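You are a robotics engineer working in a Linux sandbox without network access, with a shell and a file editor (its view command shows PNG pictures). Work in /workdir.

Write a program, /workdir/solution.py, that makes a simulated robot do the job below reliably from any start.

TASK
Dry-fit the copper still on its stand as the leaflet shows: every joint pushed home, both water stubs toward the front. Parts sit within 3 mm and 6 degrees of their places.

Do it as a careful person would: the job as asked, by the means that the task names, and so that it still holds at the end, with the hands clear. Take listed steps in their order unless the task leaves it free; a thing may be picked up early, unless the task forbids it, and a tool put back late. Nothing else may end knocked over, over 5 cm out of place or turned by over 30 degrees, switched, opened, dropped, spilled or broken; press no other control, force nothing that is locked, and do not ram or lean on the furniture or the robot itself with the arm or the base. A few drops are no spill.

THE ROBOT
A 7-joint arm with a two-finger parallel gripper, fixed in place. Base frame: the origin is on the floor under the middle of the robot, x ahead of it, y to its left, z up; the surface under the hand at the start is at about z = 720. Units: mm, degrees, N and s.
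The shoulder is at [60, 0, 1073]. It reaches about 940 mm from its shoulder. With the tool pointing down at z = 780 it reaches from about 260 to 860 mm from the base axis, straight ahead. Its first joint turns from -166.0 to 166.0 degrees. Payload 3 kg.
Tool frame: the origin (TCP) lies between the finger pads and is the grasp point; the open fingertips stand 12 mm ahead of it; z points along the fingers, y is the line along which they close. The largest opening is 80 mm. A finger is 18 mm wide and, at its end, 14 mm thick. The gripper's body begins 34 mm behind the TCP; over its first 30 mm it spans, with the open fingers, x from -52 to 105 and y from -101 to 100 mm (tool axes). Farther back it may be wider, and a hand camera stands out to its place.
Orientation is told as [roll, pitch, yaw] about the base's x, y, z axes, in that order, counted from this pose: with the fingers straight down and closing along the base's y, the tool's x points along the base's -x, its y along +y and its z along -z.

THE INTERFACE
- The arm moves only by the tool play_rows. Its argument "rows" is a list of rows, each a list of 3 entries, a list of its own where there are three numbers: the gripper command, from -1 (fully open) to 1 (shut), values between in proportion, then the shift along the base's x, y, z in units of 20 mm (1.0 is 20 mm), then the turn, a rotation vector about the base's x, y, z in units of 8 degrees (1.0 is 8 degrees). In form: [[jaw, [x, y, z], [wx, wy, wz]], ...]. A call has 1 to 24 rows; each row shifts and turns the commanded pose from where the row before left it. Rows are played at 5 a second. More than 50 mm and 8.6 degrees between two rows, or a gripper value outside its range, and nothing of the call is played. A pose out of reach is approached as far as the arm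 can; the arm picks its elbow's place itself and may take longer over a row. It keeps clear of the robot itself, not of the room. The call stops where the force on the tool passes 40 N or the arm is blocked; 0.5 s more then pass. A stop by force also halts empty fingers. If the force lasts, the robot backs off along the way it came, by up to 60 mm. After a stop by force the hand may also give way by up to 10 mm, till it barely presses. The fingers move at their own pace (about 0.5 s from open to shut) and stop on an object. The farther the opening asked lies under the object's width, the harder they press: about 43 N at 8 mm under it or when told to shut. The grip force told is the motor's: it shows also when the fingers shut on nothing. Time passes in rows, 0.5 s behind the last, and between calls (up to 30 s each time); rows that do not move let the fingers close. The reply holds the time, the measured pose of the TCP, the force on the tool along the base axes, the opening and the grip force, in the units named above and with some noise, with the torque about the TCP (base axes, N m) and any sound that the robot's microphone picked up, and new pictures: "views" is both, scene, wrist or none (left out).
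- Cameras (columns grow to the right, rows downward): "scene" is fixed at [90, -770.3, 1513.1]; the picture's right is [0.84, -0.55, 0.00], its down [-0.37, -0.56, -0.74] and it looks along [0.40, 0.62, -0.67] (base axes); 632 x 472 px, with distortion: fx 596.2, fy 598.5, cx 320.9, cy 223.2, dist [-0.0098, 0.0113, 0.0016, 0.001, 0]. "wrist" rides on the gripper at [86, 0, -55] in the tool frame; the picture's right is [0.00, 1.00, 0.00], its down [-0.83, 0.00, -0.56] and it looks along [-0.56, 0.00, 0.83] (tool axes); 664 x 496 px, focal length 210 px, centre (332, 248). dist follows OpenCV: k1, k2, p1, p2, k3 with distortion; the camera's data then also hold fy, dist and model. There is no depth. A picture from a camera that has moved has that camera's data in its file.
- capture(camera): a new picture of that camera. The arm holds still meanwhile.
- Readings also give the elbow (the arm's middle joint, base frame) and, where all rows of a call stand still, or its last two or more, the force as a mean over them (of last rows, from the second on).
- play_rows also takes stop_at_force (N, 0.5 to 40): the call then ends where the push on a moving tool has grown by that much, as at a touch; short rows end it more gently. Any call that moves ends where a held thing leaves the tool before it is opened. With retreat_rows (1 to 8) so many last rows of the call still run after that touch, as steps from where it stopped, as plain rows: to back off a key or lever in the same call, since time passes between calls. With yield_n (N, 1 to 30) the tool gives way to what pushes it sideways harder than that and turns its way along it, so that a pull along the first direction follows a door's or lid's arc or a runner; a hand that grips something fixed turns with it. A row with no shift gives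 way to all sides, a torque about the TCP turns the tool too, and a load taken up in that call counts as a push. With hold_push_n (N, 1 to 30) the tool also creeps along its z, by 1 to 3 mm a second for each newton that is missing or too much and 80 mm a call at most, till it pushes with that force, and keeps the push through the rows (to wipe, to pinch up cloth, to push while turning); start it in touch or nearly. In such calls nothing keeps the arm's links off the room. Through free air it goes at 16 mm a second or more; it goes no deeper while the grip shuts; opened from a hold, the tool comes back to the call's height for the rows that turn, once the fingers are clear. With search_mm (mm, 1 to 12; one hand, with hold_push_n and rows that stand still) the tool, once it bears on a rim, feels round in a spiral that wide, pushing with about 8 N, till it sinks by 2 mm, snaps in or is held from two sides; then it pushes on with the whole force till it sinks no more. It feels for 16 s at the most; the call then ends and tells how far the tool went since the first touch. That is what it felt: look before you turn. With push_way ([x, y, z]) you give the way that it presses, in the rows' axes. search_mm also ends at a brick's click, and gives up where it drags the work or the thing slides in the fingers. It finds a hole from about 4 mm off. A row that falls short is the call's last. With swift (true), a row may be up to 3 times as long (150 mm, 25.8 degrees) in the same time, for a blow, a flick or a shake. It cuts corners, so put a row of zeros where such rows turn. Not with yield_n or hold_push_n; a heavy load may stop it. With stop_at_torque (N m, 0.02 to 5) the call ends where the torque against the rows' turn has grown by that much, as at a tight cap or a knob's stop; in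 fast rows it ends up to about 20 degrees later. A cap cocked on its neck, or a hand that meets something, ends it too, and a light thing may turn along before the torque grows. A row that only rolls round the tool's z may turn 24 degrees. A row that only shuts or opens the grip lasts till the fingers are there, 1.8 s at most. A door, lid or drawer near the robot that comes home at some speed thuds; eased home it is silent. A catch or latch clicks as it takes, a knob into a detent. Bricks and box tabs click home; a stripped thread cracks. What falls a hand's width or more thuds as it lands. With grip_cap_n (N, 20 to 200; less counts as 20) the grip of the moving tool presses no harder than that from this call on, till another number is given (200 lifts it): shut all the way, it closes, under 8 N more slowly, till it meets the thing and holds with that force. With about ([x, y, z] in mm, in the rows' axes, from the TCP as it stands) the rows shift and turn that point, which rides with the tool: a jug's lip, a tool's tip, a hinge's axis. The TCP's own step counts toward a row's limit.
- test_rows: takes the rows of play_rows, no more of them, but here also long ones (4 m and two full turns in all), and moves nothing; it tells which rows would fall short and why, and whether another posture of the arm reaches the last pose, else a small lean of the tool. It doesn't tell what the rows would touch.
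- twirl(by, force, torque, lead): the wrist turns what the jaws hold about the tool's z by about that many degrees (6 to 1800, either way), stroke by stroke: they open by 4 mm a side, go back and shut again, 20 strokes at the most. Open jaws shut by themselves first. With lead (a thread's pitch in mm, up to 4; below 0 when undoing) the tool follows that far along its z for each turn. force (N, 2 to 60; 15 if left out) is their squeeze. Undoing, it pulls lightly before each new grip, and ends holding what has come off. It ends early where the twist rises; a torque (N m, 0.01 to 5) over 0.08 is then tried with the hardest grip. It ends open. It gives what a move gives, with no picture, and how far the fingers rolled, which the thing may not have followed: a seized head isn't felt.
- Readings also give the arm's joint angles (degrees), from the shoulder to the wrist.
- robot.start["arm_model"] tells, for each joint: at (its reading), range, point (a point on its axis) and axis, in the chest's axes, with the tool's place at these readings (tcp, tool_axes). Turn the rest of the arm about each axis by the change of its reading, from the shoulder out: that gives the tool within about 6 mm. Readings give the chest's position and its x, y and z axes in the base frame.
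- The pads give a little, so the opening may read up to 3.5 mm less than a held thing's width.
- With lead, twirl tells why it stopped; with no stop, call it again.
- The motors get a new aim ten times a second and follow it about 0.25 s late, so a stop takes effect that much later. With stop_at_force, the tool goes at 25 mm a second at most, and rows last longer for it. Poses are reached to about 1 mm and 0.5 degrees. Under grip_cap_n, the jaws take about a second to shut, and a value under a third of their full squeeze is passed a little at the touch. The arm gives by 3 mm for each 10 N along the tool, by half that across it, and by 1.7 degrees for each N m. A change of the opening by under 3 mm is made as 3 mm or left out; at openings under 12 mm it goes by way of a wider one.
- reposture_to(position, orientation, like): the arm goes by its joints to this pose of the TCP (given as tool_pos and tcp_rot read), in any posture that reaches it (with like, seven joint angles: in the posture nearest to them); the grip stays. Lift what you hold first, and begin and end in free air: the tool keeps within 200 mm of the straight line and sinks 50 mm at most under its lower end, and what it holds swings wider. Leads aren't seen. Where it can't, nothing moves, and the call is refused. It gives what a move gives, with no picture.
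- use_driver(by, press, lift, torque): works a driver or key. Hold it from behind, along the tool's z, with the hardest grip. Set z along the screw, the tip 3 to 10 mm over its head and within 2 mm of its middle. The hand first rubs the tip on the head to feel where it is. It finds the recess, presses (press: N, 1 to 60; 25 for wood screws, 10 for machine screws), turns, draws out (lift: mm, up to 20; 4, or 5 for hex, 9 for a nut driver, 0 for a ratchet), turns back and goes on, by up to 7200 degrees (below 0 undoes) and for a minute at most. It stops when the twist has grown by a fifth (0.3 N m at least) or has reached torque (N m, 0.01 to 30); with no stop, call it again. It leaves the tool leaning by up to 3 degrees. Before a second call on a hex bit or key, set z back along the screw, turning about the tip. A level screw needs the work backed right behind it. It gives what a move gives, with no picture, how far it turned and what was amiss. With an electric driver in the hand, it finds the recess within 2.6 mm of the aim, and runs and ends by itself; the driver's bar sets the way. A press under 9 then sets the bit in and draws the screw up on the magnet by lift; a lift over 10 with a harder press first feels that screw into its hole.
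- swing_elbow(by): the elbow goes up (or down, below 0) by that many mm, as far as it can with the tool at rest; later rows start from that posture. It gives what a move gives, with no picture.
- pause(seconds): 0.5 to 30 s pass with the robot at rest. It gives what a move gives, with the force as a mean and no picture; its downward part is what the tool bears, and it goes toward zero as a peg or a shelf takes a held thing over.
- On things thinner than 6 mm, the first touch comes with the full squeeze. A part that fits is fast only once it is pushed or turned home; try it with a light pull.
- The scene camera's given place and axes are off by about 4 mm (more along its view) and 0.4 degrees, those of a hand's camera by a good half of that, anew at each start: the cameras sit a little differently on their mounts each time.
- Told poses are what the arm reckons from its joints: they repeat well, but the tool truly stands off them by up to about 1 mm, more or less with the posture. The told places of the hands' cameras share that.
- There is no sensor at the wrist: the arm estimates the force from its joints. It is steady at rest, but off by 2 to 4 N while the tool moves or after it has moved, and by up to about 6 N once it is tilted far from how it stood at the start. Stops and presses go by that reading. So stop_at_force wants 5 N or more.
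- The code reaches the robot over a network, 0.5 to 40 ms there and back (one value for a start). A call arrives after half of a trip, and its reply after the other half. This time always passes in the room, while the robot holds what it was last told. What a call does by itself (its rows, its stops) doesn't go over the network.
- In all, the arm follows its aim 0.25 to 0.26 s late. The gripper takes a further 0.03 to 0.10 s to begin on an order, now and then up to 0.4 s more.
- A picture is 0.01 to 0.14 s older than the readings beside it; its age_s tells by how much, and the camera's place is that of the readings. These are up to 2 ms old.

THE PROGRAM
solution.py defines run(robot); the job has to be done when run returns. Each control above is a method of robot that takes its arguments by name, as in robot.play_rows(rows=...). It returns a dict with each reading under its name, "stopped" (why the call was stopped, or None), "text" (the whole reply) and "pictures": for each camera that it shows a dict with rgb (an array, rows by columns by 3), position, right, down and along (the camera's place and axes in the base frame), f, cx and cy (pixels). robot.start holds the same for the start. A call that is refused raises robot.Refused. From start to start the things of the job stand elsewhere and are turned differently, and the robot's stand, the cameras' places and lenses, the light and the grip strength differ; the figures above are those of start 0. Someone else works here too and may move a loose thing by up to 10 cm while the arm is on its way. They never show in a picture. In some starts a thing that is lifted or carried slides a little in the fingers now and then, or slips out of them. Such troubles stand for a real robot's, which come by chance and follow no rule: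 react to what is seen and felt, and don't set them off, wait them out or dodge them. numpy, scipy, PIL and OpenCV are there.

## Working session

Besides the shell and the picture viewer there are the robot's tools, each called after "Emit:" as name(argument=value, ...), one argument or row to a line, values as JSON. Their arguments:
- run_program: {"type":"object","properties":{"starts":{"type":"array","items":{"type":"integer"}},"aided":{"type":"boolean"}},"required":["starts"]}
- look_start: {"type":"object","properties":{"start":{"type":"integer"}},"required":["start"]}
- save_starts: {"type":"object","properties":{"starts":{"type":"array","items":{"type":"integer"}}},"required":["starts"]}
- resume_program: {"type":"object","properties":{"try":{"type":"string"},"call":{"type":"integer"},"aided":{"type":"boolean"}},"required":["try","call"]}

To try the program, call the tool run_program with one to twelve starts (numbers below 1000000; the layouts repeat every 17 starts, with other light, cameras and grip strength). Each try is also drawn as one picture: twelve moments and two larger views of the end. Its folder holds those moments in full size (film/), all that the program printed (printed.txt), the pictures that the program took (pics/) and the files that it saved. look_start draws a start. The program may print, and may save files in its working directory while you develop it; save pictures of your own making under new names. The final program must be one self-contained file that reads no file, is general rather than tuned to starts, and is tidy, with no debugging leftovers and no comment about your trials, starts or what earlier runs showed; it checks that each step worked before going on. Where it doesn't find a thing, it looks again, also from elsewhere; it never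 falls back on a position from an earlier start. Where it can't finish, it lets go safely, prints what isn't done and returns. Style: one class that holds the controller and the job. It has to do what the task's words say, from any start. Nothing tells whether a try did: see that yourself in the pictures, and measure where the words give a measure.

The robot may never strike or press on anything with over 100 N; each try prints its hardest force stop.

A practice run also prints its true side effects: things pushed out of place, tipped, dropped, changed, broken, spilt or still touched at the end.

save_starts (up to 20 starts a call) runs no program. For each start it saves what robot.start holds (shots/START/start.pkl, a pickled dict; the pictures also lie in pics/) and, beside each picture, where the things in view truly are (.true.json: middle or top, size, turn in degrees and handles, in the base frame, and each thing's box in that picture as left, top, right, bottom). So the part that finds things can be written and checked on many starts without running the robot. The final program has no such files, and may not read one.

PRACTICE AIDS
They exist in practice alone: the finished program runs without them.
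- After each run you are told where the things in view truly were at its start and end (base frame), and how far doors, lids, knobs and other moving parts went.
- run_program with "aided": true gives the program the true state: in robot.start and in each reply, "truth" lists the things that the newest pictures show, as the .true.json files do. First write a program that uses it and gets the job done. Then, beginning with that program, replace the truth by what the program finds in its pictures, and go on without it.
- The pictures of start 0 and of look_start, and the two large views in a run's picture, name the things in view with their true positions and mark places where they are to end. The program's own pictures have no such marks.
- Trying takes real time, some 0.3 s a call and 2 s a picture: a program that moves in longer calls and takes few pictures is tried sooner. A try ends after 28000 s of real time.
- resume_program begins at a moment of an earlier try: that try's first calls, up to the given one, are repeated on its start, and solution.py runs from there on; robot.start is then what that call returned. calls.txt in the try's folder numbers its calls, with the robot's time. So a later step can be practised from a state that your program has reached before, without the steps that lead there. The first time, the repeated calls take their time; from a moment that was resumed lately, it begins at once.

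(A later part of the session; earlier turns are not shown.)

```bash
cd /workdir; cat dev/src/50_handle.py | tail -n +181; cat dev/src/60_job.py
```

```text
        self.follow_slide(views, 0.8)
        part.in_hand = self.fit_in_hand(part.in_hand, views, (0.2, 0.2, 0.01, 0.02, 0.02, 0.02), frame=SIGHT_LINE)[0]
        seat = self.seat(index)
        tool = seat.pose @ turn(Z, spin) @ inv(part.in_hand)
        if not self.has_room([shift(seat.gates[0] * seat.out) @ tool, tool], part.width, self.obstacles()):
            raise Setback(f"the {part.kind} has to be gripped anew")
        return seat, tool

    def enter(self, tool, out, gate, hops, guess=np.zeros(3), pivot=None):
        """Feels for the way past a rim `gate` mm before the seat; returns the tool's seat in line with it.

        The part's foot is tried at places round the guess: shifted there, or swung there about a pivot.
        """
        across = np.linalg.svd([out])[2][1:]
        for hop in hops:
            aside = guess + 0.7 * (hop @ across)
            if pivot is None:
                trial = shift(aside) @ tool
            else:
                trial = turn(np.degrees(np.cross(aside, out)) / pivot, about=apply(tool @ self.held.in_hand, pivot * Z)) @ tool
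            self.settle(shift(out * (gate + 2.5)) @ trial, within=0.5)
            self.probe(shift(out * (gate - 5)) @ trial, force=8, pace=1)
            self.say("enter", gate, aside, self.height(trial, out), (self.tool[:3, 3] - trial[:3, 3]) @ across.T)  #D
            if self.height(trial, out) < gate - 2.7:
                return trial
            self.play([shift(2.5 * out) @ self.aim])
        return None

    def push_home(self, tool, out):
        """Slides the held part to its seat and presses it on."""
        if self.height(tool, out) > 4:
            self.probe(shift(2 * out) @ tool, force=10, pace=5)
        for force in (12, 22):
            self.probe(shift(-12 * out) @ tool, force=force, pace=1 if self.height(tool, out) < 20 else 3)
            self.say("push", force, self.height(tool, out), bool(self.reading["stopped"]))  #D
            if self.height(tool, out) < 1.5:
                return

    def start_lowering(self, seat, tool, attempt):
        """Gets a part that goes on from above past its first rim."""
        entered = self.enter(tool, seat.out, seat.gates[0], HOPS[:(7, 19, 37)[attempt]])
        if entered is None or seat.index > RISER:
            return None if entered is None else tool
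        drift = (apply(self.kit, BOILER_AT) - seat.pose[:3, 3]) * (1, 1, 0)
        return shift(drift * min(1, 0.8 / (norm(drift) + 1e-9))) @ entered

    def finish_lowering(self, seat, tool):
        """Takes a part down its guide, past the rim of a loose part on the pipe if there is one, and home."""
        if len(seat.gates) > 1 and self.height(tool, seat.out) > 6:
            gate = seat.gates[1]
            guess = self.top(seat.bases[1]) - seat.pose[:3, 3] - gate * seat.out
            if not self.probe(shift((gate + 3) * seat.out) @ tool, force=10, pace=5):
                self.probe(shift((gate + 3) * seat.out) @ tool, force=20, pace=3)
            if self.height(tool, seat.out) > gate + 10 or self.enter(
                    tool, seat.out, gate, HOPS[:19], guess * min(1, 2.2 / norm(guess)), 51 if seat.keyed else None) is None:
                self.probe(shift(gate * seat.out) @ tool, force=8)
                return
        self.push_home(tool, seat.out)

    def give(self, seat):
        """How far a tee yields to a push on its branch, as the pipe rocks in its socket."""
        return 0.042 * (seat.pose[2, 3] - self.fitted[PIPE].pose[2, 3])

    def start_plugging(self, seat, tool, attempt):
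        """Gets a water stub into its tee, which gives way and can turn."""
        trial = shift(0.5 * (HOPS[attempt] @ seat.pose[:3, :2].T)) @ tool
        self.settle(shift(seat.out * (seat.gates[0] + 2.5)) @ trial, within=0.5)
        self.probe(shift((1.5 - self.give(seat)) * seat.out) @ trial, force=7, pace=1)
        self.say("plug", attempt, self.height(tool, seat.out), self.give(seat), bool(self.reading["stopped"]))  #D
        return tool if self.height(tool, seat.out) < seat.gates[0] / 2 - self.give(seat) else None

    def finish_plugging(self, seat, tool):
        """Turns the tee to the front by its stub, pushes the stub home and levers the upper tee upright."""
        front = -self.kit[:3, 1]
        axis = apply(seat.bases[0].pose, BRANCH[:3, 3])
        middle = np.r_[apply(self.kit, SOCKET_AT)[:2], axis[2]]
        square = shift(middle - axis) @ aligning(seat.out, front, axis) @ tool
        self.glide(tool, square, pace=1.5)
        self.probe(shift(-(self.give(seat) + 1) * front) @ square, force=9, pace=1)
        self.say("pushed", self.height(square, front), bool(self.reading["stopped"]))  #D
        if seat.index == UPPER_STUB:
            lifted, eased = (turn(np.cross(front, Z), up, about=middle + 21 * front) @ square for up in (10, -3))
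            self.glide(shift(self.height(square, front) * front) @ lifted, pace=3)
            self.glide(shift(0.5 * front + 0.7 * Z) @ lifted, pace=1, rest=2)
            self.glide(shift(0.3 * front) @ eased, pace=1, rest=1)

    def dipped(self, seat, tool):
        """The tool's pose with the swan neck's pipe end lower than its riser end."""
        return turn(seat.pose[:3, 1], 3, about=apply(seat.pose, SWAN_ENDS[1])) @ tool

    def start_bridging(self, seat, tool, attempt):
        """Sets one end of the swan neck on the pipe, which can rock."""
        lean = (self.top(seat.bases[1]) - apply(seat.pose, SWAN_ENDS[1])) * (1, 1, 0)
        caught = self.enter(self.dipped(seat, tool), Z, seat.gates[0], HOPS[:(7, 19, 37)[attempt]], lean)
        return None if caught is None else tool

    def finish_bridging(self, seat, tool):
        """Draws the pipe upright, lowers the other end over the riser and presses both on."""
        level = shift((seat.gates[0] - 5) * Z)
        for hop in HOPS[:7]:
            trial = shift(0.7 * np.r_[hop, 0]) @ tool
            self.settle(level @ self.dipped(seat, trial), within=0.5)
            self.probe(level @ trial, force=6, pace=0.5)
            off = difference(level @ trial, self.tool)
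            self.say("levelled", hop, *off, bool(self.reading["stopped"]))  #D
            if off[0][2] < 1 and abs(off[1] @ seat.pose[:3, 1]) < 0.7:
                break
        self.push_home(trial, Z)

    def method(self, index):
        """How a step's joint is begun and finished, and how often it is tried."""
        if index in WATER_STUBS:
            return self.start_plugging, self.finish_plugging, 7
        if index == SWAN_NECK:
            return self.start_bridging, self.finish_bridging, 3
        return self.start_lowering, self.finish_lowering, 3

    def place(self, index, plan):
        """Carries the held part to its seat and makes the joint; looks anew after each miss."""
        start, finish, attempts = self.method(index)
        self.travel(plan.place.joints)
        stand_off = self.aim
        for attempt in range(attempts):
            seat, tool = self.line_up(index, plan.spin)
            entered = start(seat, tool, attempt)
            if entered is not None:
                self.fitted[index], self.held.placed = self.held, True
                finish(seat, entered)
                self.let_go()
                return
            self.glide(shift(10 * seat.out) @ self.aim, stand_off, pace=5)
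        raise Setback(f"the {self.held.kind} did not find its joint")

    def reseat(self, index):
        """Grips a part on the pipe or in a tee again, turns it to the front and pushes it home."""
        part, seat = self.fitted[index], self.seat(index)
        goal = seat.pose if seat.keyed else seat.pose @ turn(Z, bearing((inv(seat.pose) @ part.pose)[:3, 0]))
        plan = self.plan_nudge(part, goal) or self.plan_nudge(part, goal := between(part.pose, goal, 0.5))
        if not plan:
            raise Setback(f"no way to grip the {part.kind} again")
        self.grip(part, plan)
        if index in THREADED:
            self.swing(goal)
        self.method(index)[1](seat, goal @ inv(part.in_hand))
        self.let_go()

    # ---------------------------------------------------------------- keeping track of the parts

    def survey(self):
        """Finds the kit and all its parts, and the camera's true place on the hand."""
        self.parts, self.opening = [], 80.0
        self.glide(shift(max(1, 1090 - self.tool[2, 3]) * Z) @ self.tool, pace=40)
        self.find_kit(look_round=self.tries[SURVEY] > 1)
        views = self.overview()
        quality = self.calibrate(views)
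        self.say("kit", quality)  #D
        if quality < SEEN:
            raise Setback("the stand was not found")
        self.find_parts(views, KIT)
        self.calibrate_closely(views)
        for part in self.parts:  #D
            self.say("found", part.kind, part.score, part=(part.kind, part.pose))  #D
        self.done.add(SURVEY)
        for part in self.parts:
            part.doubted = part.score < SURE
        if self.missing() or any(part.doubted for part in self.parts):
            self.take_stock(views)

    def calibrate_closely(self, views):
        """Fits the camera's place on the hand and the socket's place from four sides."""
        top, back = apply(self.kit, SOCKET_AT + 75 * Z), bearing(self.kit[:3, 1])
        close = [self.look_from(self.viewpoints(top, 130, back + way, slant, (off, 30)))
                 for way, slant, off in ((80, 35, 35), (0, 60, 25), (0, 10, 45), (-80, 35, 35))]
        kit, quality = self.fit(SOCKET, self.kit, views + close, (5, 5, 5, 0.02, 0.02, 0.02), self.kit @ shift(SOCKET_AT),
                                (8, *CLOSE_BLURS), self.scenery()[1:], calibrate=True)
        self.say("calibrated", quality, *difference(self.kit, kit), *difference(CAMERA_MOUNT, self.mount), apply(kit, SOCKET_AT))  #D
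        if quality < SEEN:
            raise Setback("the stand's socket was not found")
        correction, self.kit = kit @ inv(self.kit), kit
        self.clutter = apply(correction, self.clutter)
        for part in self.parts:
            part.pose = correction @ part.pose

    def missing(self):
        return list((Counter(KIT) - Counter(part.kind for part in self.parts)).elements())

    def look_round(self, point, distance, slant):
        """Pictures of a place from three sides."""
        back = bearing(self.kit[:3, 1]) + 15 * (sum(self.tries.values()) % 3 - 1)
        return [self.look_from(self.viewpoints(point, distance, back + way, slant)) for way in (-60, 0, 60)]

    def take_stock(self, views=None):
        """Looks over the table, forgets what is no longer in its place and searches for it."""
        views = views or self.overview(swing=20 * (sum(self.tries.values()) % 3 - 1))
        gone = [part for part in self.parts if not part.placed and (part.doubted or self.is_gone(part, views, 520))]
        for index, part in sorted(self.fitted.items(), reverse=True):
            if any(index in STEPS[other].bases for other in self.fitted):
                continue
            if part.doubted or self.is_gone(part, views, 520):
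                gone.append(self.fitted.pop(index))
                self.done -= {index, CHECK}
        self.parts = [part for part in self.parts if not any(part is other for other in gone)]
        known = len(self.parts)
        self.find_parts(views, self.missing())
        found, self.parts = self.parts[known:], self.parts[:known]
        self.say("stock: gone", [part.kind for part in gone], "found", [(part.kind, round(part.score, 2)) for part in found])  #D
        places = [self.surface(part).mean(0) for part in found + gone if part.kind not in self.kinds(found, SURE)]
        self.parts += found
        for place in places[:3]:
            views = views + self.look_round(np.r_[place[:2], self.kit[2, 3]], 250, 25)
        if places:
            self.parts = self.parts[:known]
            self.find_parts(views, self.missing())
        for part in self.parts[known:]:
            part.renewed = any(norm(part.pose[:3, 3] - other.pose[:3, 3]) < 10 for other in gone)
            self.say("found", part.kind, part.score, part.pose[:3, 3], part.pose[:3, 2], part=(part.kind, part.pose))  #D
        self.say("missing", self.missing())  #D

    @staticmethod
    def kinds(parts, score):
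        """The kinds of which all these parts have at least that score."""
        return {part.kind for part in parts} - {part.kind for part in parts if part.score < score}

    # ---------------------------------------------------------------- the job

    def seat(self, index):
        """Where a step's part belongs, by the parts that carry it as they really stand."""
        step = STEPS[index]
        bases = [self.fitted[base] for base in step.bases]
        pose = (bases[0].pose if bases else self.kit) @ step.place
        if index == SWAN_NECK:
            riser = self.top(bases[0])
            pose = shift(riser - step.gates[0] * Z) @ turn(Z, bearing(apply(self.kit, SOCKET_AT) - riser)) @ shift(SWAN_ENDS[1])
        elif len(bases) > 1:
            pose = shift(pose[:3, 2] * (self.top(bases[1])[2] - step.gates[1] - pose[2, 3])) @ pose
        out = pose[:3, 2] * (1 if pose[2, 2] > -0.5 else -1)
        return Record(index=index, kind=step.kind, bases=bases, pose=pose, out=out, gates=step.gates, keyed=step.kind == "tee")

    @staticmethod
    def mouth(seat):
        """Points round the rims that a part meets first on the way to its seat."""
        points = apply(seat.pose, SHAPES[seat.kind].points)
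        along = points @ seat.out
        return points[along < along.min() + 0.5] + seat.gates[0] * seat.out

    def choose(self, seat):
        """The loose part that rests most nearly as it has to sit."""
        def misfit(part):
            rise = abs(part.pose[2, 2]) if part.kind in REVERSIBLE else part.pose[2, 2]
            return abs(rise - seat.pose[2, 2]) + norm(part.pose[:3, 3] - seat.pose[:3, 3]) / 5000

        loose = [part for part in self.parts if part.kind == seat.kind and not part.placed]
        if not loose:
            raise Setback(f"no {seat.kind} was found")
        return min(loose, key=misfit)

    @staticmethod
    def rests(seat):
        """The ways to set a seat's part down from which it can be brought to the seat, the best first."""
        standing = [] if seat.kind == "pipe" or abs(seat.pose[2, 2]) < 0.5 else [UPRIGHT if seat.pose[2, 2] > 0 else UPSIDE_DOWN]
        return standing + ([] if seat.kind in ("boiler", "cone") else [LYING])

    def bring(self, index):
        """Picks a step's part up and fits it; where no one grip does both, it is put down on the way."""
        seat = self.seat(index)
        part = self.choose(seat)
        plan = self.plan(part, seat)
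        if plan and seat.keyed and plan.spin and abs(part.pose[2, 2]) > 0.9:
            self.twist(part, -wrap(plan.spin))
            plan = self.plan(part, seat)
        if plan:
            self.say("plan", STEPS[index].name, plan.cost, plan.hold.pose[:3, 3], plan.hold.pose[:3, 2], plan.spin)  #D
            self.pick(part, plan)
            self.place(index, plan)
            return
        for rest in self.rests(seat):
            for spot in self.free_seats(part, rest)[:12:4]:
                if plan := self.plan(part, spot, 20):
                    self.say("staging", STEPS[index].name, plan.cost)  #D
                    self.pick(part, plan)
                    self.set_down([rest])
                    return
        part.doubted = True
        raise Setback(f"no way to bring the {part.kind} to its seat")

    def inspect(self, index, part, views):
        """Fits a part at its seat, or caught on the rim before it; tells how well it is seen there."""
        seat = self.seat(index)
        home = seat.pose @ turn(Z, bearing((inv(seat.pose) @ part.pose)[:3, 0]))
        rim = 0 if index == LOWER_TEE else seat.gates[-1]
        pose, quality = self.fit_placed(part, part.pose, views)
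        starts = [(home, False, 0.02), (shift(rim * seat.out) @ home, False, 0.05), (shift(rim / 2 * seat.out) @ home, True, 0.07)]
        if quality < SEEN and seat.keyed:
            starts += [(start @ turn(Z, spin), False, 0.05) for start, *_ in starts[:2] for spin in range(30, 360, 30)]
        fits = [(pose, quality)]
        for start, askew, handicap in starts:
            pose, quality = self.fit_placed(part, start, views, askew)
            fits.append((pose, quality - handicap))
        pose, quality = max(fits, key=lambda fit: fit[1])
        self.say("inspect", STEPS[index].name, tuple(fit[1] for fit in fits[:4]), *difference(seat.pose, pose), part=(part.kind, pose))  #D
        if quality > SEEN:
            part.pose = pose
        return quality

    def is_home(self, index):
        """Whether a part, as last measured, is on its seat and points the right way."""
        part, seat = self.fitted[index], self.seat(index)
        ends = SWAN_ENDS if index == SWAN_NECK else np.zeros((1, 3))
        along = (apply(part.pose, ends) - seat.pose[:3, 3]) @ seat.out
        askew = abs(wrap(bearing(part.pose[:3, 0 if seat.keyed else 2]) - bearing(-self.kit[:3, 1])))
        limit = 12 if seat.keyed else 3.5 if index in WATER_STUBS else 180
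        return along.max() < 2.4 and norm(part.pose[:3, 3] - seat.pose[:3, 3]) < 5 and askew <= limit

    def verify(self, index, views):
        """Measures a part that has been fitted; the step is done if it is home or will not get any nearer."""
        part = self.fitted[index]
        for base in self.seat(index).bases[index <= RISER:]:
            self.measure(base, views)
        if self.inspect(index, part, views) < SEEN:
            views = self.look_round(self.surface(part).mean(0), 170, 55)
            part.doubted = self.inspect(index, part, views) < SEEN
        if part.doubted:
            raise Setback(f"the {part.kind} is not on its seat")
        part.misses += not self.is_home(index)
        if self.is_home(index) or part.misses > 3:
            self.done.add(index)
        if not self.is_home(index): self.say("NOT HOME", STEPS[index].name)  #D

    def do_step(self, index):
        if index in self.fitted and index not in THREADED + WATER_STUBS:
            self.fitted.pop(index).placed = False
        if index in self.fitted:
            self.reseat(index)
        else:
            self.bring(index)
        if index in self.fitted:
            self.verify(index, self.look_across(self.surface(self.fitted[index])))

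    def check_still(self):
        """Looks the whole still over, and reopens the steps of water stubs that have shifted."""
        back = bearing(self.kit[:3, 1])
        views = [self.look_from(self.viewpoints(apply(self.kit, (95, -25, height)), 160, back + way, 55))
                 for way, height in ((60, 120), (60, 250), (-10, 250), (-10, 120))]
        if any(self.is_gone(part, views) for part in self.parts):
            raise Setback("a part has left its seat")
        self.done.add(CHECK)
        for index in WATER_STUBS:
            self.done.remove(index)
            self.verify(index, views)
            if index not in self.done:
                self.done.discard(CHECK)

    def recover(self, index):
        """Frees the hand after a setback and finds out how things stand."""
        part, bumped = self.held, self.reading["stopped"]
        if part and self.is_holding() and not part.placed:
            self.set_down(self.rests(self.seat(index)))
        else:
            if part:
                self.held, part.pose, part.doubted = None, self.tool @ part.in_hand, True
                if not part.placed:
                    part.pose = shift((self.kit[2, 3] - self.surface(part)[:, 2].min()) * Z) @ part.pose
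            self.set_fingers(self.reading["width"] + 20)
            cloud = self.obstacles(without=[other for other in self.parts if other is part])
            for retreat in (shift(-HOVER * self.aim[:3, 2]), shift(HOVER * Z)):
                if self.is_free([retreat @ self.aim], 10, cloud):
                    self.glide(retreat @ self.aim, pace=12)
        for part in self.parts:
            if part.doubted and 0 <= index < CHECK and part.kind == STEPS[index].kind:
                self.look_on_seat(index, part)
        if index == CHECK or bumped or self.missing() or any(part.doubted for part in self.parts):
            self.take_stock()

    def look_on_seat(self, index, part):
        """Finds out whether a part that was lost over its seat has come to rest there."""
        seat = self.seat(index)
        if part is self.fitted.get(index) or (not part.placed and index not in self.fitted and norm(
                np.cross(part.pose[:3, 3] - seat.pose[:3, 3], seat.out)) < 15):
            part.pose = seat.pose @ turn(Z, bearing((inv(seat.pose) @ part.pose)[:3, 0]))
            views = self.look_round(self.surface(part).mean(0), 170, 55)
            if self.inspect(index, part, views) > SEEN + 0.1:
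                self.fitted[index], part.placed, part.doubted = part, True, False
                self.verify(index, views)

    def next_step(self):
        return min(set(range(SURVEY, CHECK + 1)) - self.done, default=None)

    def build(self):
        """Does the steps in their order, each until it is seen to be done."""
        trouble = None
        while (index := self.next_step()) is not None and self.tries[index] < ATTEMPTS:
            self.tries[index] += 1
            try:
                if trouble and index != SURVEY:
                    self.recover(index)
                elif index == SURVEY:
                    self.survey()
                elif index == CHECK:
                    self.check_still()
                else:
                    self.do_step(index)
                trouble = None
                self.checkpoint()  #D
            except (Setback, self.robot.Refused) as error:
                self.say("SETBACK", error)  #D
                trouble = error
        self.leave(index)
        undone = [step.name for i, step in enumerate(STEPS) if i not in self.fitted or not self.is_home(i)]
        if undone:
            print("Not done:", ", ".join(undone), f"({trouble})" if trouble else "")
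        else:
            print("The still is dry-fitted.")

    def leave(self, index):
        """Puts down what the hand may still hold, and takes the hand away from the still."""
        try:
            if self.held and self.is_holding() and not self.held.placed:
                self.set_down(self.rests(self.seat(index)))
            elif self.held:
                self.let_go()
            if self.parts:
                self.look_from(self.viewpoints(apply(self.kit, (20, 0, 200)), 380, bearing(self.kit[:3, 1]), 45), margin=80)
        except (Setback, self.robot.Refused) as error:
            print("The hand could not be cleared:", error)

    def say(self, *words, **more):  #D
        pass  #D

    def checkpoint(self):  #D
        pass  #D


def run(robot):
    StillBuilder(robot).build()
```

```bash
cd /workdir; cat dev/tail.py dev/mk.py dev/util.py dev/odd.sh dev/ev_plan.py; ls runs
```

```text
RESUME = None
UPTO = None
#STATE


def run(robot):
    import pickle, time, base64, traceback
    np.set_printoptions(precision=2, suppress=True, linewidth=220)
    names = {'riveted copper boiler':'boiler','vapour cone':'cone','still collar':'collar','still cap':'cap','column tube':'column','column reducer':'reducer','copper stub':'stub','long condenser pipe':'pipe','water jacket':'jacket','jacket tee':'tee','swan neck':'swan neck'}
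    logf = open("log.txt", "w")
    t0 = time.time()

    class Spy:
        calls = 0
        truth = robot.start.get("truth") or []
        start, Refused = robot.start, robot.Refused
        def __getattr__(self, name):
            def call(**kw):
                r = getattr(robot, name)(**kw)
                Spy.calls += 1
                if r.get("truth") and r.get("pictures"): Spy.truth = r["truth"]
                if r.get("stopped") and "as much as was asked" not in r["stopped"]: print("   STOP", Spy.calls, r["stopped"], file=logf)
                extra = [l for l in r["text"].split("\n") if "sound" in l or "heard" in l or "click" in l or "thud" in l]
                if extra: print("   SOUND", Spy.calls, extra, file=logf)
                return r
            return call

    class Dev(StillBuilder):
        shots = []
        def say(self, *words, part=None):
            text = " ".join(f"{w:.2f}" if isinstance(w, float) else str(np.round(w, 2)) if isinstance(w, (np.ndarray, tuple)) else str(w) for w in words)
            if part and Spy.truth:
                pts = apply(part[1], SHAPES[part[0]].points); local = SHAPES[part[0]].points
                c = apply(part[1], (local.min(0) + local.max(0)) / 2)
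                same = [t for t in Spy.truth if names.get(t["name"]) == part[0]]
                if same:
                    t = min(same, key=lambda t: norm(c - t["centre"]))
                    text += f" | est-true {c - t['centre']} yaw {t['yaw']}/{bearing(part[1][:3,0]):.0f} tilt {t.get('tilt')}/{angle(part[1][:3,2], Z):.1f}"
            print(f"[{Spy.calls} {self.reading['t']:.0f}s {time.time()-t0:.0f}r v{len(self.shots)}]", text, "F", np.round(self.reading["contact_force"], 0), file=logf, flush=True)
        def snap(self):
            r = self.robot.capture(camera="wrist")
            view = self.view(r["pictures"]["wrist"], self.reading)
            pic = dict(r["pictures"]["wrist"]); pic["rgb"] = cv2.imencode(".png", pic["rgb"])[1]
            self.shots.append(dict(pic=pic, reading={k: v for k, v in self.reading.items() if k != "pictures"}, truth=r.get("truth"), state=self.state(), call=Spy.calls))
            return view
        def state(self):
            return pickle.dumps({k: getattr(self, k) for k in ("kit", "mount", "parts", "fitted", "done", "tries", "held", "tones", "aim", "opening")} | {"clutter": np.float16(self.clutter)})
        def checkpoint(self):
            n = len(self.done) - 1
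            pickle.dump((Spy.calls, self.state()), open(f"state{n}.pkl", "wb"))
            self.say("=== checkpoint", n)
            if UPTO is not None and n >= UPTO: raise KeyboardInterrupt

    if RESUME and "wrist" not in (robot.start.get("pictures") or {}):
        Spy.start = dict(robot.start, pictures=robot.capture(camera="wrist")["pictures"]); Spy.calls += 1
    if RESUME:
        Spy.start = dict(RESUME["start"], **{k: v for k, v in Spy.start.items()})
    b = Dev(Spy())
    if RESUME:
        Spy.calls += RESUME["calls"]
        vars(b).update(pickle.loads(base64.b64decode(RESUME["state"]))); b.clutter = np.float64(b.clutter)
    try:
        if "experiment" in globals(): experiment(b)
        else: b.build()
    except KeyboardInterrupt:
        pass
    except Exception:
        traceback.print_exc(file=logf); print(traceback.format_exc()[-300:])
    finally:
        pickle.dump(dict(shots=Dev.shots, start={k: Spy.start[k] for k in ("arm_model", "chest position")}), open("shots.pkl", "wb"))
        for t in (Spy.truth or []): print("TRUTH", t["name"], t["centre"], t["yaw"], t["tilt"], t["foot_top_z"], file=logf)
        print("fitted", len(b.fitted), "t", b.reading["t"], "real", round(time.time() - t0), "pics", len(Dev.shots))
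        logf.close()
# mk.py [upto=N] [from=RUNDIR:STEP] [exp=file] : builds solution.py with the dev tail
import sys,pickle,base64,subprocess,glob
a=dict(x.split('=') for x in sys.argv[1:])
subprocess.run('cd /workdir; cat dev/src/*.py > dev/still.py',shell=True)
t=open('/workdir/dev/tail.py').read()
if 'upto' in a: t=t.replace('UPTO = None','UPTO = '+a['upto'])
if 'from' in a:
    d,k=a['from'].split(':'); d=glob.glob(f'/workdir/runs/{d}*')[0]
    calls,state=pickle.load(open(f'{d}/state{k}.pkl','rb'))
    st=pickle.load(open(f'{d}/shots.pkl','rb'))['start']
    t=t.replace('#STATE','RESUME = '+repr(dict(calls=calls,state=base64.b64encode(state),start=st)))
    print('resume',d.split('/')[-1],'call',calls)
open('/workdir/solution.py','w').write(open('/workdir/dev/still.py').read()+t+(open(a['exp']).read() if 'exp' in a else ''))
subprocess.run('python3 -m py_compile /workdir/solution.py',shell=True)
import sys,json,pickle,time,glob; sys.path.insert(0,'/workdir/dev')
from still import *
np.set_printoptions(precision=2,suppress=True,linewidth=200)
def start(s): return pickle.load(open(f'/workdir/shots/{s}/start.pkl','rb'))
def builder(s,cls=None): return (cls or StillBuilder)(Record(start=start(s),Refused=RuntimeError))
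def things(s):
    out=[]
    for c in ('scene','wrist'):
        for t in json.load(open(f'/workdir/shots/{s%17}/pics/000_{c}.true.json'))['things']:
            if not any(o['name']==t['name'] and o['centre']==t['centre'] for o in out): out.append(t)
    return out
def true_kit(s):
    T=things(s);p=[t for t in T if t['name']=='long condenser pipe'][0]
    K=turn(Z,p['yaw']);o=np.array([*p['centre'][:2],732])-apply(K,(295,75,0))
    k=inv(K)@shift(o);l=k[:3,3];l[:2]=np.round(l[:2]/5)*5 if p['yaw']==-90 else l[:2]
    return shift(apply(K,l))@K
def sheet(ims,n,path='/tmp/a.png'):
    ims=list(ims)
    while len(ims)%n: ims.append(ims[0]*0)
    cv2.imwrite(path,np.vstack([np.hstack(ims[i:i+n]) for i in range(0,len(ims),n)])[...,::-1])
def draw(b,v,items,N=400,pad=12,label='',others=()):
    ms=[m for m in (b.edges(body,T,v,3,others) for body,T in items) if m]
    o=np.zeros((N,N,3),np.uint8)
    if not ms: return o
    uv=np.concatenate([m.pixels for m in ms]);lo=np.maximum(uv.min(0)-pad,0).astype(int);hi=(uv.max(0)+pad).astype(int)
    im=np.clip(v.rgb[lo[1]:hi[1],lo[0]:hi[0]],0,255).astype(np.uint8);K=N/max(im.shape[:2])
    im=cv2.resize(im,None,fx=K,fy=K,interpolation=cv2.INTER_CUBIC)
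    for m in ms:
        r,w=b.match(m,np.zeros(len(m.points)),.7)
        for p,ww in zip((m.pixels-lo+.5)*K-.5,w): cv2.circle(im,(int(p[0]*16),int(p[1]*16)),13,(0,255,0) if ww>.4 else (0,120,255),-1,cv2.LINE_AA,4)
    o[:im.shape[0],:im.shape[1]]=im[:N,:N];cv2.putText(o,label,(4,14),0,.5,(255,255,0),1);return o
def survey(s):
    d=pickle.load(open(glob.glob(f'/workdir/runs/0[01][890]_start{s}/survey.pkl')[0],'rb'))
    b=StillBuilder(Record(start=d['start'],Refused=RuntimeError)); b.kit=d['kit']
    return b,[b.view(p,r) for p,r,t in d['views']],d
KIND={'riveted copper boiler':'boiler','vapour cone':'cone','still collar':'collar','still cap':'cap','column tube':'column','column reducer':'reducer','copper stub':'stub','long condenser pipe':'pipe','water jacket':'jacket','jacket tee':'tee','swan neck':'swan neck'}
def all_things(s,d=None):
    d=d or survey(s)[2];out=[]
    for t in things(s)+[t for p,r,T in d['views'] for t in T]:
        if not any(o['name']==t['name'] and norm(np.subtract(o['centre'],t['centre']))<8 for o in out): out.append(t)
    return out
def shots(run):
    d=pickle.load(open(glob.glob(f'/workdir/runs/{run}*')[0]+'/shots.pkl','rb'))
    for s in d['shots']: s['pic']['rgb']=cv2.imdecode(s['pic']['rgb'],1)
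    s=d['shots'][0]; st=dict(s['reading'],pictures=dict(wrist=s['pic']),**d['start'])
    b=StillBuilder(Record(start=st,Refused=RuntimeError))
    def at(i,state=None):
        s=d['shots'][i]; vars(b).update(pickle.loads(s['state'])); b.clutter=np.float64(b.clutter); b.reading=s['reading']
        return b.view(s['pic'],s['reading'])
    return b,at,d['shots']
def err(kind,pose,truth):
    local=SHAPES[kind].points;c=apply(pose,(local.min(0)+local.max(0))/2)
    same=[t for t in truth if KIND.get(t['name'])==kind]
    return c-min(same,key=lambda t:norm(c-t['centre']))['centre'] if same else np.full(3,np.nan)
#!/bin/bash
# odd.sh RUNPREFIX [width]: unusual lines
for d in /workdir/runs/$1*; do echo "## $(basename $d)"; sed 's/  */ /g; s/ F \[[^]]*\]$//; s/ [0-9]*r v/ v/' $d/log.txt | grep -E "SETBACK|STOP|SOUND|SLID|NOT HOME|stock|missing \['|staging|Traceback|Error|plug [1-9]|enter [0-9.]* \[[^0].* [0-9][0-9]\.[0-9]* \[xx" | cut -c1-${2:-200}; grep "TRUTH" $d/log.txt | awk '{print}' | grep -E "stub|tee" | sed 's/TRUTH //; s/\.0//g; s/copper //; s/jacket //' | tr '\n' ';' | cut -c1-260; echo; done
import sys; sys.path.insert(0,'/workdir/dev')
from util import *
import os
def found(s):
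    f=f'/workdir/dev/cache/found{s}.pkl'
    b,V,d=survey(s)
    if not os.path.exists(f):
        os.makedirs('/workdir/dev/cache',exist_ok=True)
        print("kitq",round(b.calibrate(V),2));b.find_parts(V,KIT)
        pickle.dump((b.kit,b.parts,b.clutter),open(f,'wb'))
    b.kit,b.parts,b.clutter=pickle.load(open(f,'rb'));return b
if __name__=='__main__':
  for s in map(int,sys.argv[1:]):
    b=found(s);done=[];o=[];t0=time.time()
    for i,st in enumerate(STEPS):
        seat=b.seat(i);P=seat.pose
        try: part=b.choose(seat)
        except Setback: o.append(st.name+' MISSING'); part=Record(kind=st.kind,pose=P,placed=True); b.parts.append(part); b.fitted[i]=part; continue
        t=time.time();pl=b.plan(part,seat)
        if pl:
            g=pl.hold.pose;h=g[2,3];tilt=np.degrees(np.arctan2(-g[0,2],-g[2,2]))
            az=lambda T:bearing(b.kit[:3,:3].T@(-T[:3,2] if angle(T[:3,2],-Z)>20 else T[:3,0]))
            if pl.cost>4.5 or (seat.keyed) or i in (9,12): o.append(f"{st.name[:9]} {pl.cost:.1f} h{h:.0f} t{tilt:.0f} s{abs(g[0,3]) if st.kind!='swan neck' else 0:.0f} a{az(pl.pick.corners[1]):.0f}>{az(pl.place.corners[1]):.0f}"+(f" S{pl.spin}" if pl.spin and seat.keyed else '')+(f" {time.time()-t:.0f}s" if time.time()-t>5 else ''))
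            b.reading=dict(b.reading);b.reading['joint angles']=pl.place.joints
        else: o.append(f"{st.name} NONE {time.time()-t:.0f}s")
        part.pose=P;part.placed=True;b.fitted[i]=part
    print(s,f'{time.time()-t0:.0f}s',' | '.join(o),flush=True)
002_start6
003_start0
004_start0
005_start0
006_start0
007_start0
008_start0
008_start14
008_start4
009_start1
009_start2
009_start3
009_start5
009_start6
009_start7
009_start8
010_start10
010_start11
010_start12
010_start13
010_start15
010_start16
010_start9
011_start0
012_start0
012_start4
012_start6
013_start0
014_start0
015_start0
016_start0
017_start0
018_start102
018_start103
018_start104
018_start105
018_start108
018_start109
018_start114
018_start117
```

```bash
cd /workdir; dev/odd.sh 018 170
```

```text
## 018_start102
[154 200s v36] SETBACK the fingers did not shut well on the cap
[186 234s v45] stock: gone ['cap'] found [('cap', np.float64(2.1))]
[410 574s v89] NOT HOME lower tee
[431 610s v93] NOT HOME lower tee
[450 640s v97] NOT HOME lower tee
[471 668s v101] NOT HOME lower tee
[570 860s v120] SLID [ 0.08 -0.02 0.03] [1.24 0.18 0.02]
[620 957s v129] plug 1 -3.66 8.78 True
stub [500, -39, 1023] -94 0 [1000, 1046];tee [493, -190, 841] -180 180 [812, 870];tee [493, -190, 981] -180 1 [951, 1010];stub [462, -190, 839] -88 95 [826, 851];stub [462, -190, 979] -80 96 [966, 992];

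## 018_start103
[200 269s v43] SETBACK a part is no longer where it was
[230 300s v52] stock: gone ['column'] found [('column', np.float64(2.12))]
 STOP 394 the held thing left the tool; the commanded pose is now the measured one
 SOUND 394 ['heard: thud']
[394 564s v85] SETBACK the held thing left the tool; the commanded pose is now the measured one
[425 597s v94] stock: gone ['tee'] found [('tee', np.float64(1.53))]
[451 634s v100] SETBACK no way to bring the tee to its seat
[482 694s v109] stock: gone ['tee'] found [('tee', np.float64(1.36))]
[501 726s v115] SETBACK no way to bring the tee to its seat
[531 786s v124] stock: gone ['tee'] found [('tee', np.float64(1.52))]
[550 817s v130] SETBACK no way to bring the tee to its seat
[580 875s v139] stock: gone ['tee'] found [('tee', np.float64(1.56))]
[580 875s v139] SETBACK no way to bring the tee to its seat
[610 935s v148] stock: gone ['tee'] found [('tee', np.float64(1.38))]
[630 968s v154] SETBACK no way to bring the tee to its seat
[660 1027s v163] stock: gone ['tee'] found [('tee', np.float64(1.5))]
[679 1058s v169] SETBACK no way to bring the tee to its seat
[709 1118s v178] stock: gone ['tee'] found [('tee', np.float64(1.51))]
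stub [382, 467, 1023] -119 0 [1000, 1046];tee [600, 350, 747] -79 92 [726, 769];tee [621, 81, 761] -112 0 [732, 790];stub [520, 187, 748] -45 90 [738, 757];stub [569, 138, 748] -45 90 [738, 757];

## 018_start104
[42 59s v13] stock: gone ['tee'] found [('tee', np.float64(1.48))]
[364 525s v80] SLID [-4.61 -0.22 3.61] [-0.01 12.75 0.27]
[373 537s v82] SETBACK the tee has to be gripped anew
[381 553s v83] SLID [-1.95 0.17 0.15] [-0.12 12.65 0.18]
[394 584s v85] SETBACK a part is no longer where it was
[426 618s v94] stock: gone ['tee'] found [('tee', np.float64(1.74))]
[587 931s v127] SLID [ 1.34 -0.03 -0.49] [-0. 0.41 0.06]
stub [417, 502, 1023] 111 0 [1000, 1046];tee [518, 391, 841] -135 180 [811, 870];tee [518, 391, 981] -135 0 [951, 1010];stub [497, 369, 839] -43 92 [827, 851];stub [496, 369, 979] -37 95 [967, 992];

## 018_start105
[87 121s v22] SETBACK a part is no longer where it was
[121 158s v31] stock: gone ['cone'] found [('cone', np.float64(2.09))]
[366 508s v83] SLID [-2.14 0.12 1.49] [0.04 7.03 0.15]
[374 522s v85] SETBACK the tee has to be gripped anew
[388 556s v88] SETBACK no room for the hand at the tee
[442 680s v100] SLID [ 1.54 -0.04 -0.53] [ 0.04 -0.65 0.09]
[568 902s v121] SLID [ 1.04 -0. -0.4 ] [0.01 0.15 0.25]
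[602 948s v126] SLID [-0.3 0.12 -2.5 ] [-0.1 -0.25 0.49]
 STOP 657 the force on the tool passed its limit at 65 N (the readings are from after the stop); the commanded pose is now the measured one
[657 1030s v133] SETBACK the force on the tool passed its limit at 65 N (the readings are from after the stop); the commanded pose is now the measured one
[692 1070s v142] stock: gone [] found []
stub [500, 60, 1023] 131 0 [1000, 1046];tee [493, -90, 841] 180 180 [812, 870];tee [493, -90, 981] 178 0 [951, 1010];stub [462, -90, 838] -87 95 [825, 851];stub [462, -89, 980] -83 95 [967, 992];

## 018_start108
[48 65s v13] stock: gone ['tee'] found [('tee', np.float64(1.46))]
[369 515s v78] SLID [-1.54 0.15 0.66] [-0.01 6.64 -0.12]
[377 529s v80] SLID [ 0.1 -0.16 -0.21] [ 0.04 -0.94 0.03]
[377 529s v80] SETBACK the tee has to be gripped anew
[399 570s v84] SLID [-0.91 -0.07 0.48] [ 0.02 -2.58 0. ]
[407 586s v86] SLID [-0.03 0.12 0.14] [-0.06 1.17 -0.05]
[442 669s v93] SLID [ 2.1 0.05 -0.88] [-0.01 -0.29 0.02]
[442 669s v93] SETBACK the stub has to be gripped anew
[442 669s v93] SETBACK no place to put the stub down
[442 669s v93] SETBACK no place to put the stub down
[442 669s v93] SETBACK no place to put the stub down
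[442 669s v93] SETBACK no place to put the stub down
[442 669s v93] SETBACK no place to put the stub down
[442 669s v93] SETBACK no place to put the stub down
[442 669s v93] SETBACK no place to put the stub down
[442 669s v93] SETBACK no place to put the stub down
[442 669s v93] SETBACK no place to put the stub down
[442 669s v93] SETBACK no place to put the stub down
[442 669s v93] SETBACK no place to put the stub down
[442 669s v93] SETBACK no place to put the stub down
[442 669s v93] SETBACK no place to put the stub down
stub [501, 60, 1023] 76 0 [1000, 1046];tee [493, -91, 841] -180 179 [811, 870];tee [660, -359, 739] -96 92 [714, 763];stub [414, -158, 852] -92 89 [841, 863];stub [400, -305, 748] -90 90 [738, 757];

## 018_start109
[46 62s v13] stock: gone ['boiler'] found [('boiler', np.float64(1.55))]
[213 301s v52] SLID [-0.49 0.13 1.14] [-0.04 -0.74 -0.12]
[345 514s v80] SLID [-3.31 -0.03 2.5 ] [-0.03 9.62 0.06]
[354 526s v82] SLID [-1.99 0.02 0.47] [ 0.11 13.08 -0.11]
[354 526s v82] SETBACK the tee has to be gripped anew
[369 561s v85] SETBACK a part is no longer where it was
[398 591s v94] stock: gone ['tee'] found []
[457 726s v109] SLID [ 1.37 0.01 -0.72] [ 0. 0.61 -0.05]
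[615 997s v135] SETBACK no clear way for the arm
stub [453, 467, 1023] 12 0 [1000, 1046];tee [554, 356, 841] -135 180 [812, 870];tee [554, 356, 981] -136 1 [951, 1010];stub [532, 334, 839] -43 92 [827, 851];stub [532, 334, 979] -36 96 [966, 992];

## 018_start114
[496 754s v102] SLID [ 1.42 -0.07 -0.72] [-0. 0.49 0.21]
[512 778s v104] plug 1 -1.48 8.78 True
[522 794s v106] plug 2 -3.77 8.79 True
[556 840s v113] SLID [-0.94 -0.08 -2.24] [-0.26 0.48 0.15]
stub [500, 110, 1023] -92 0 [1000, 1046];tee [493, -40, 841] -180 180 [812, 870];tee [494, -40, 981] 179 0 [952, 1010];stub [462, -40, 839] 98 85 [826, 851];stub [462, -39, 980] -83 95 [967, 992];

## 018_start117
[47 63s v13] stock: gone ['tee'] found [('tee', np.float64(1.54))]
[362 530s v80] SLID [-4.29 -0.23 2.76] [ 0.24 12.12 0.28]
[370 540s v82] SLID [-3.04 0.07 0.96] [-0.01 16.01 -0.08]
[370 540s v82] SETBACK the tee has to be gripped anew
[386 582s v85] SETBACK a part is no longer where it was
[416 612s v94] stock: gone ['tee'] found [('tee', np.float64(1.73))]
[438 664s v99] SLID [-0.15 -0.01 0.05] [ 1.04 -1.46 -0.01]
[457 695s v101] NOT HOME lower tee
[479 752s v105] NOT HOME lower tee
[599 969s v126] SLID [4.37 0.12 0.91] [-0.73 -1.81 0.54]
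[654 1069s v135] SLID [ 1.34 0.02 -0.64] [0.02 0.43 0.19]
[669 1092s v137] SETBACK no clear way for the arm
[672 1100s v137] SETBACK no clear way for the arm
[675 1109s v137] SETBACK no clear way for the arm
[678 1118s v137] SETBACK no clear way for the arm
[679 1124s v137] SETBACK no clear way for the arm
[680 1130s v137] SETBACK no clear way for the arm
[681 1136s v137] SETBACK no clear way for the arm
stub [453, 396, 1023] -177 0 [1000, 1046];tee [554, 284, 981] -135 0 [951, 1010];tee [554, 285, 841] -135 180 [811, 870];stub [532, 263, 838] -42 96 [825, 851];stub [532, 262, 979] -36 95 [966, 992];
```

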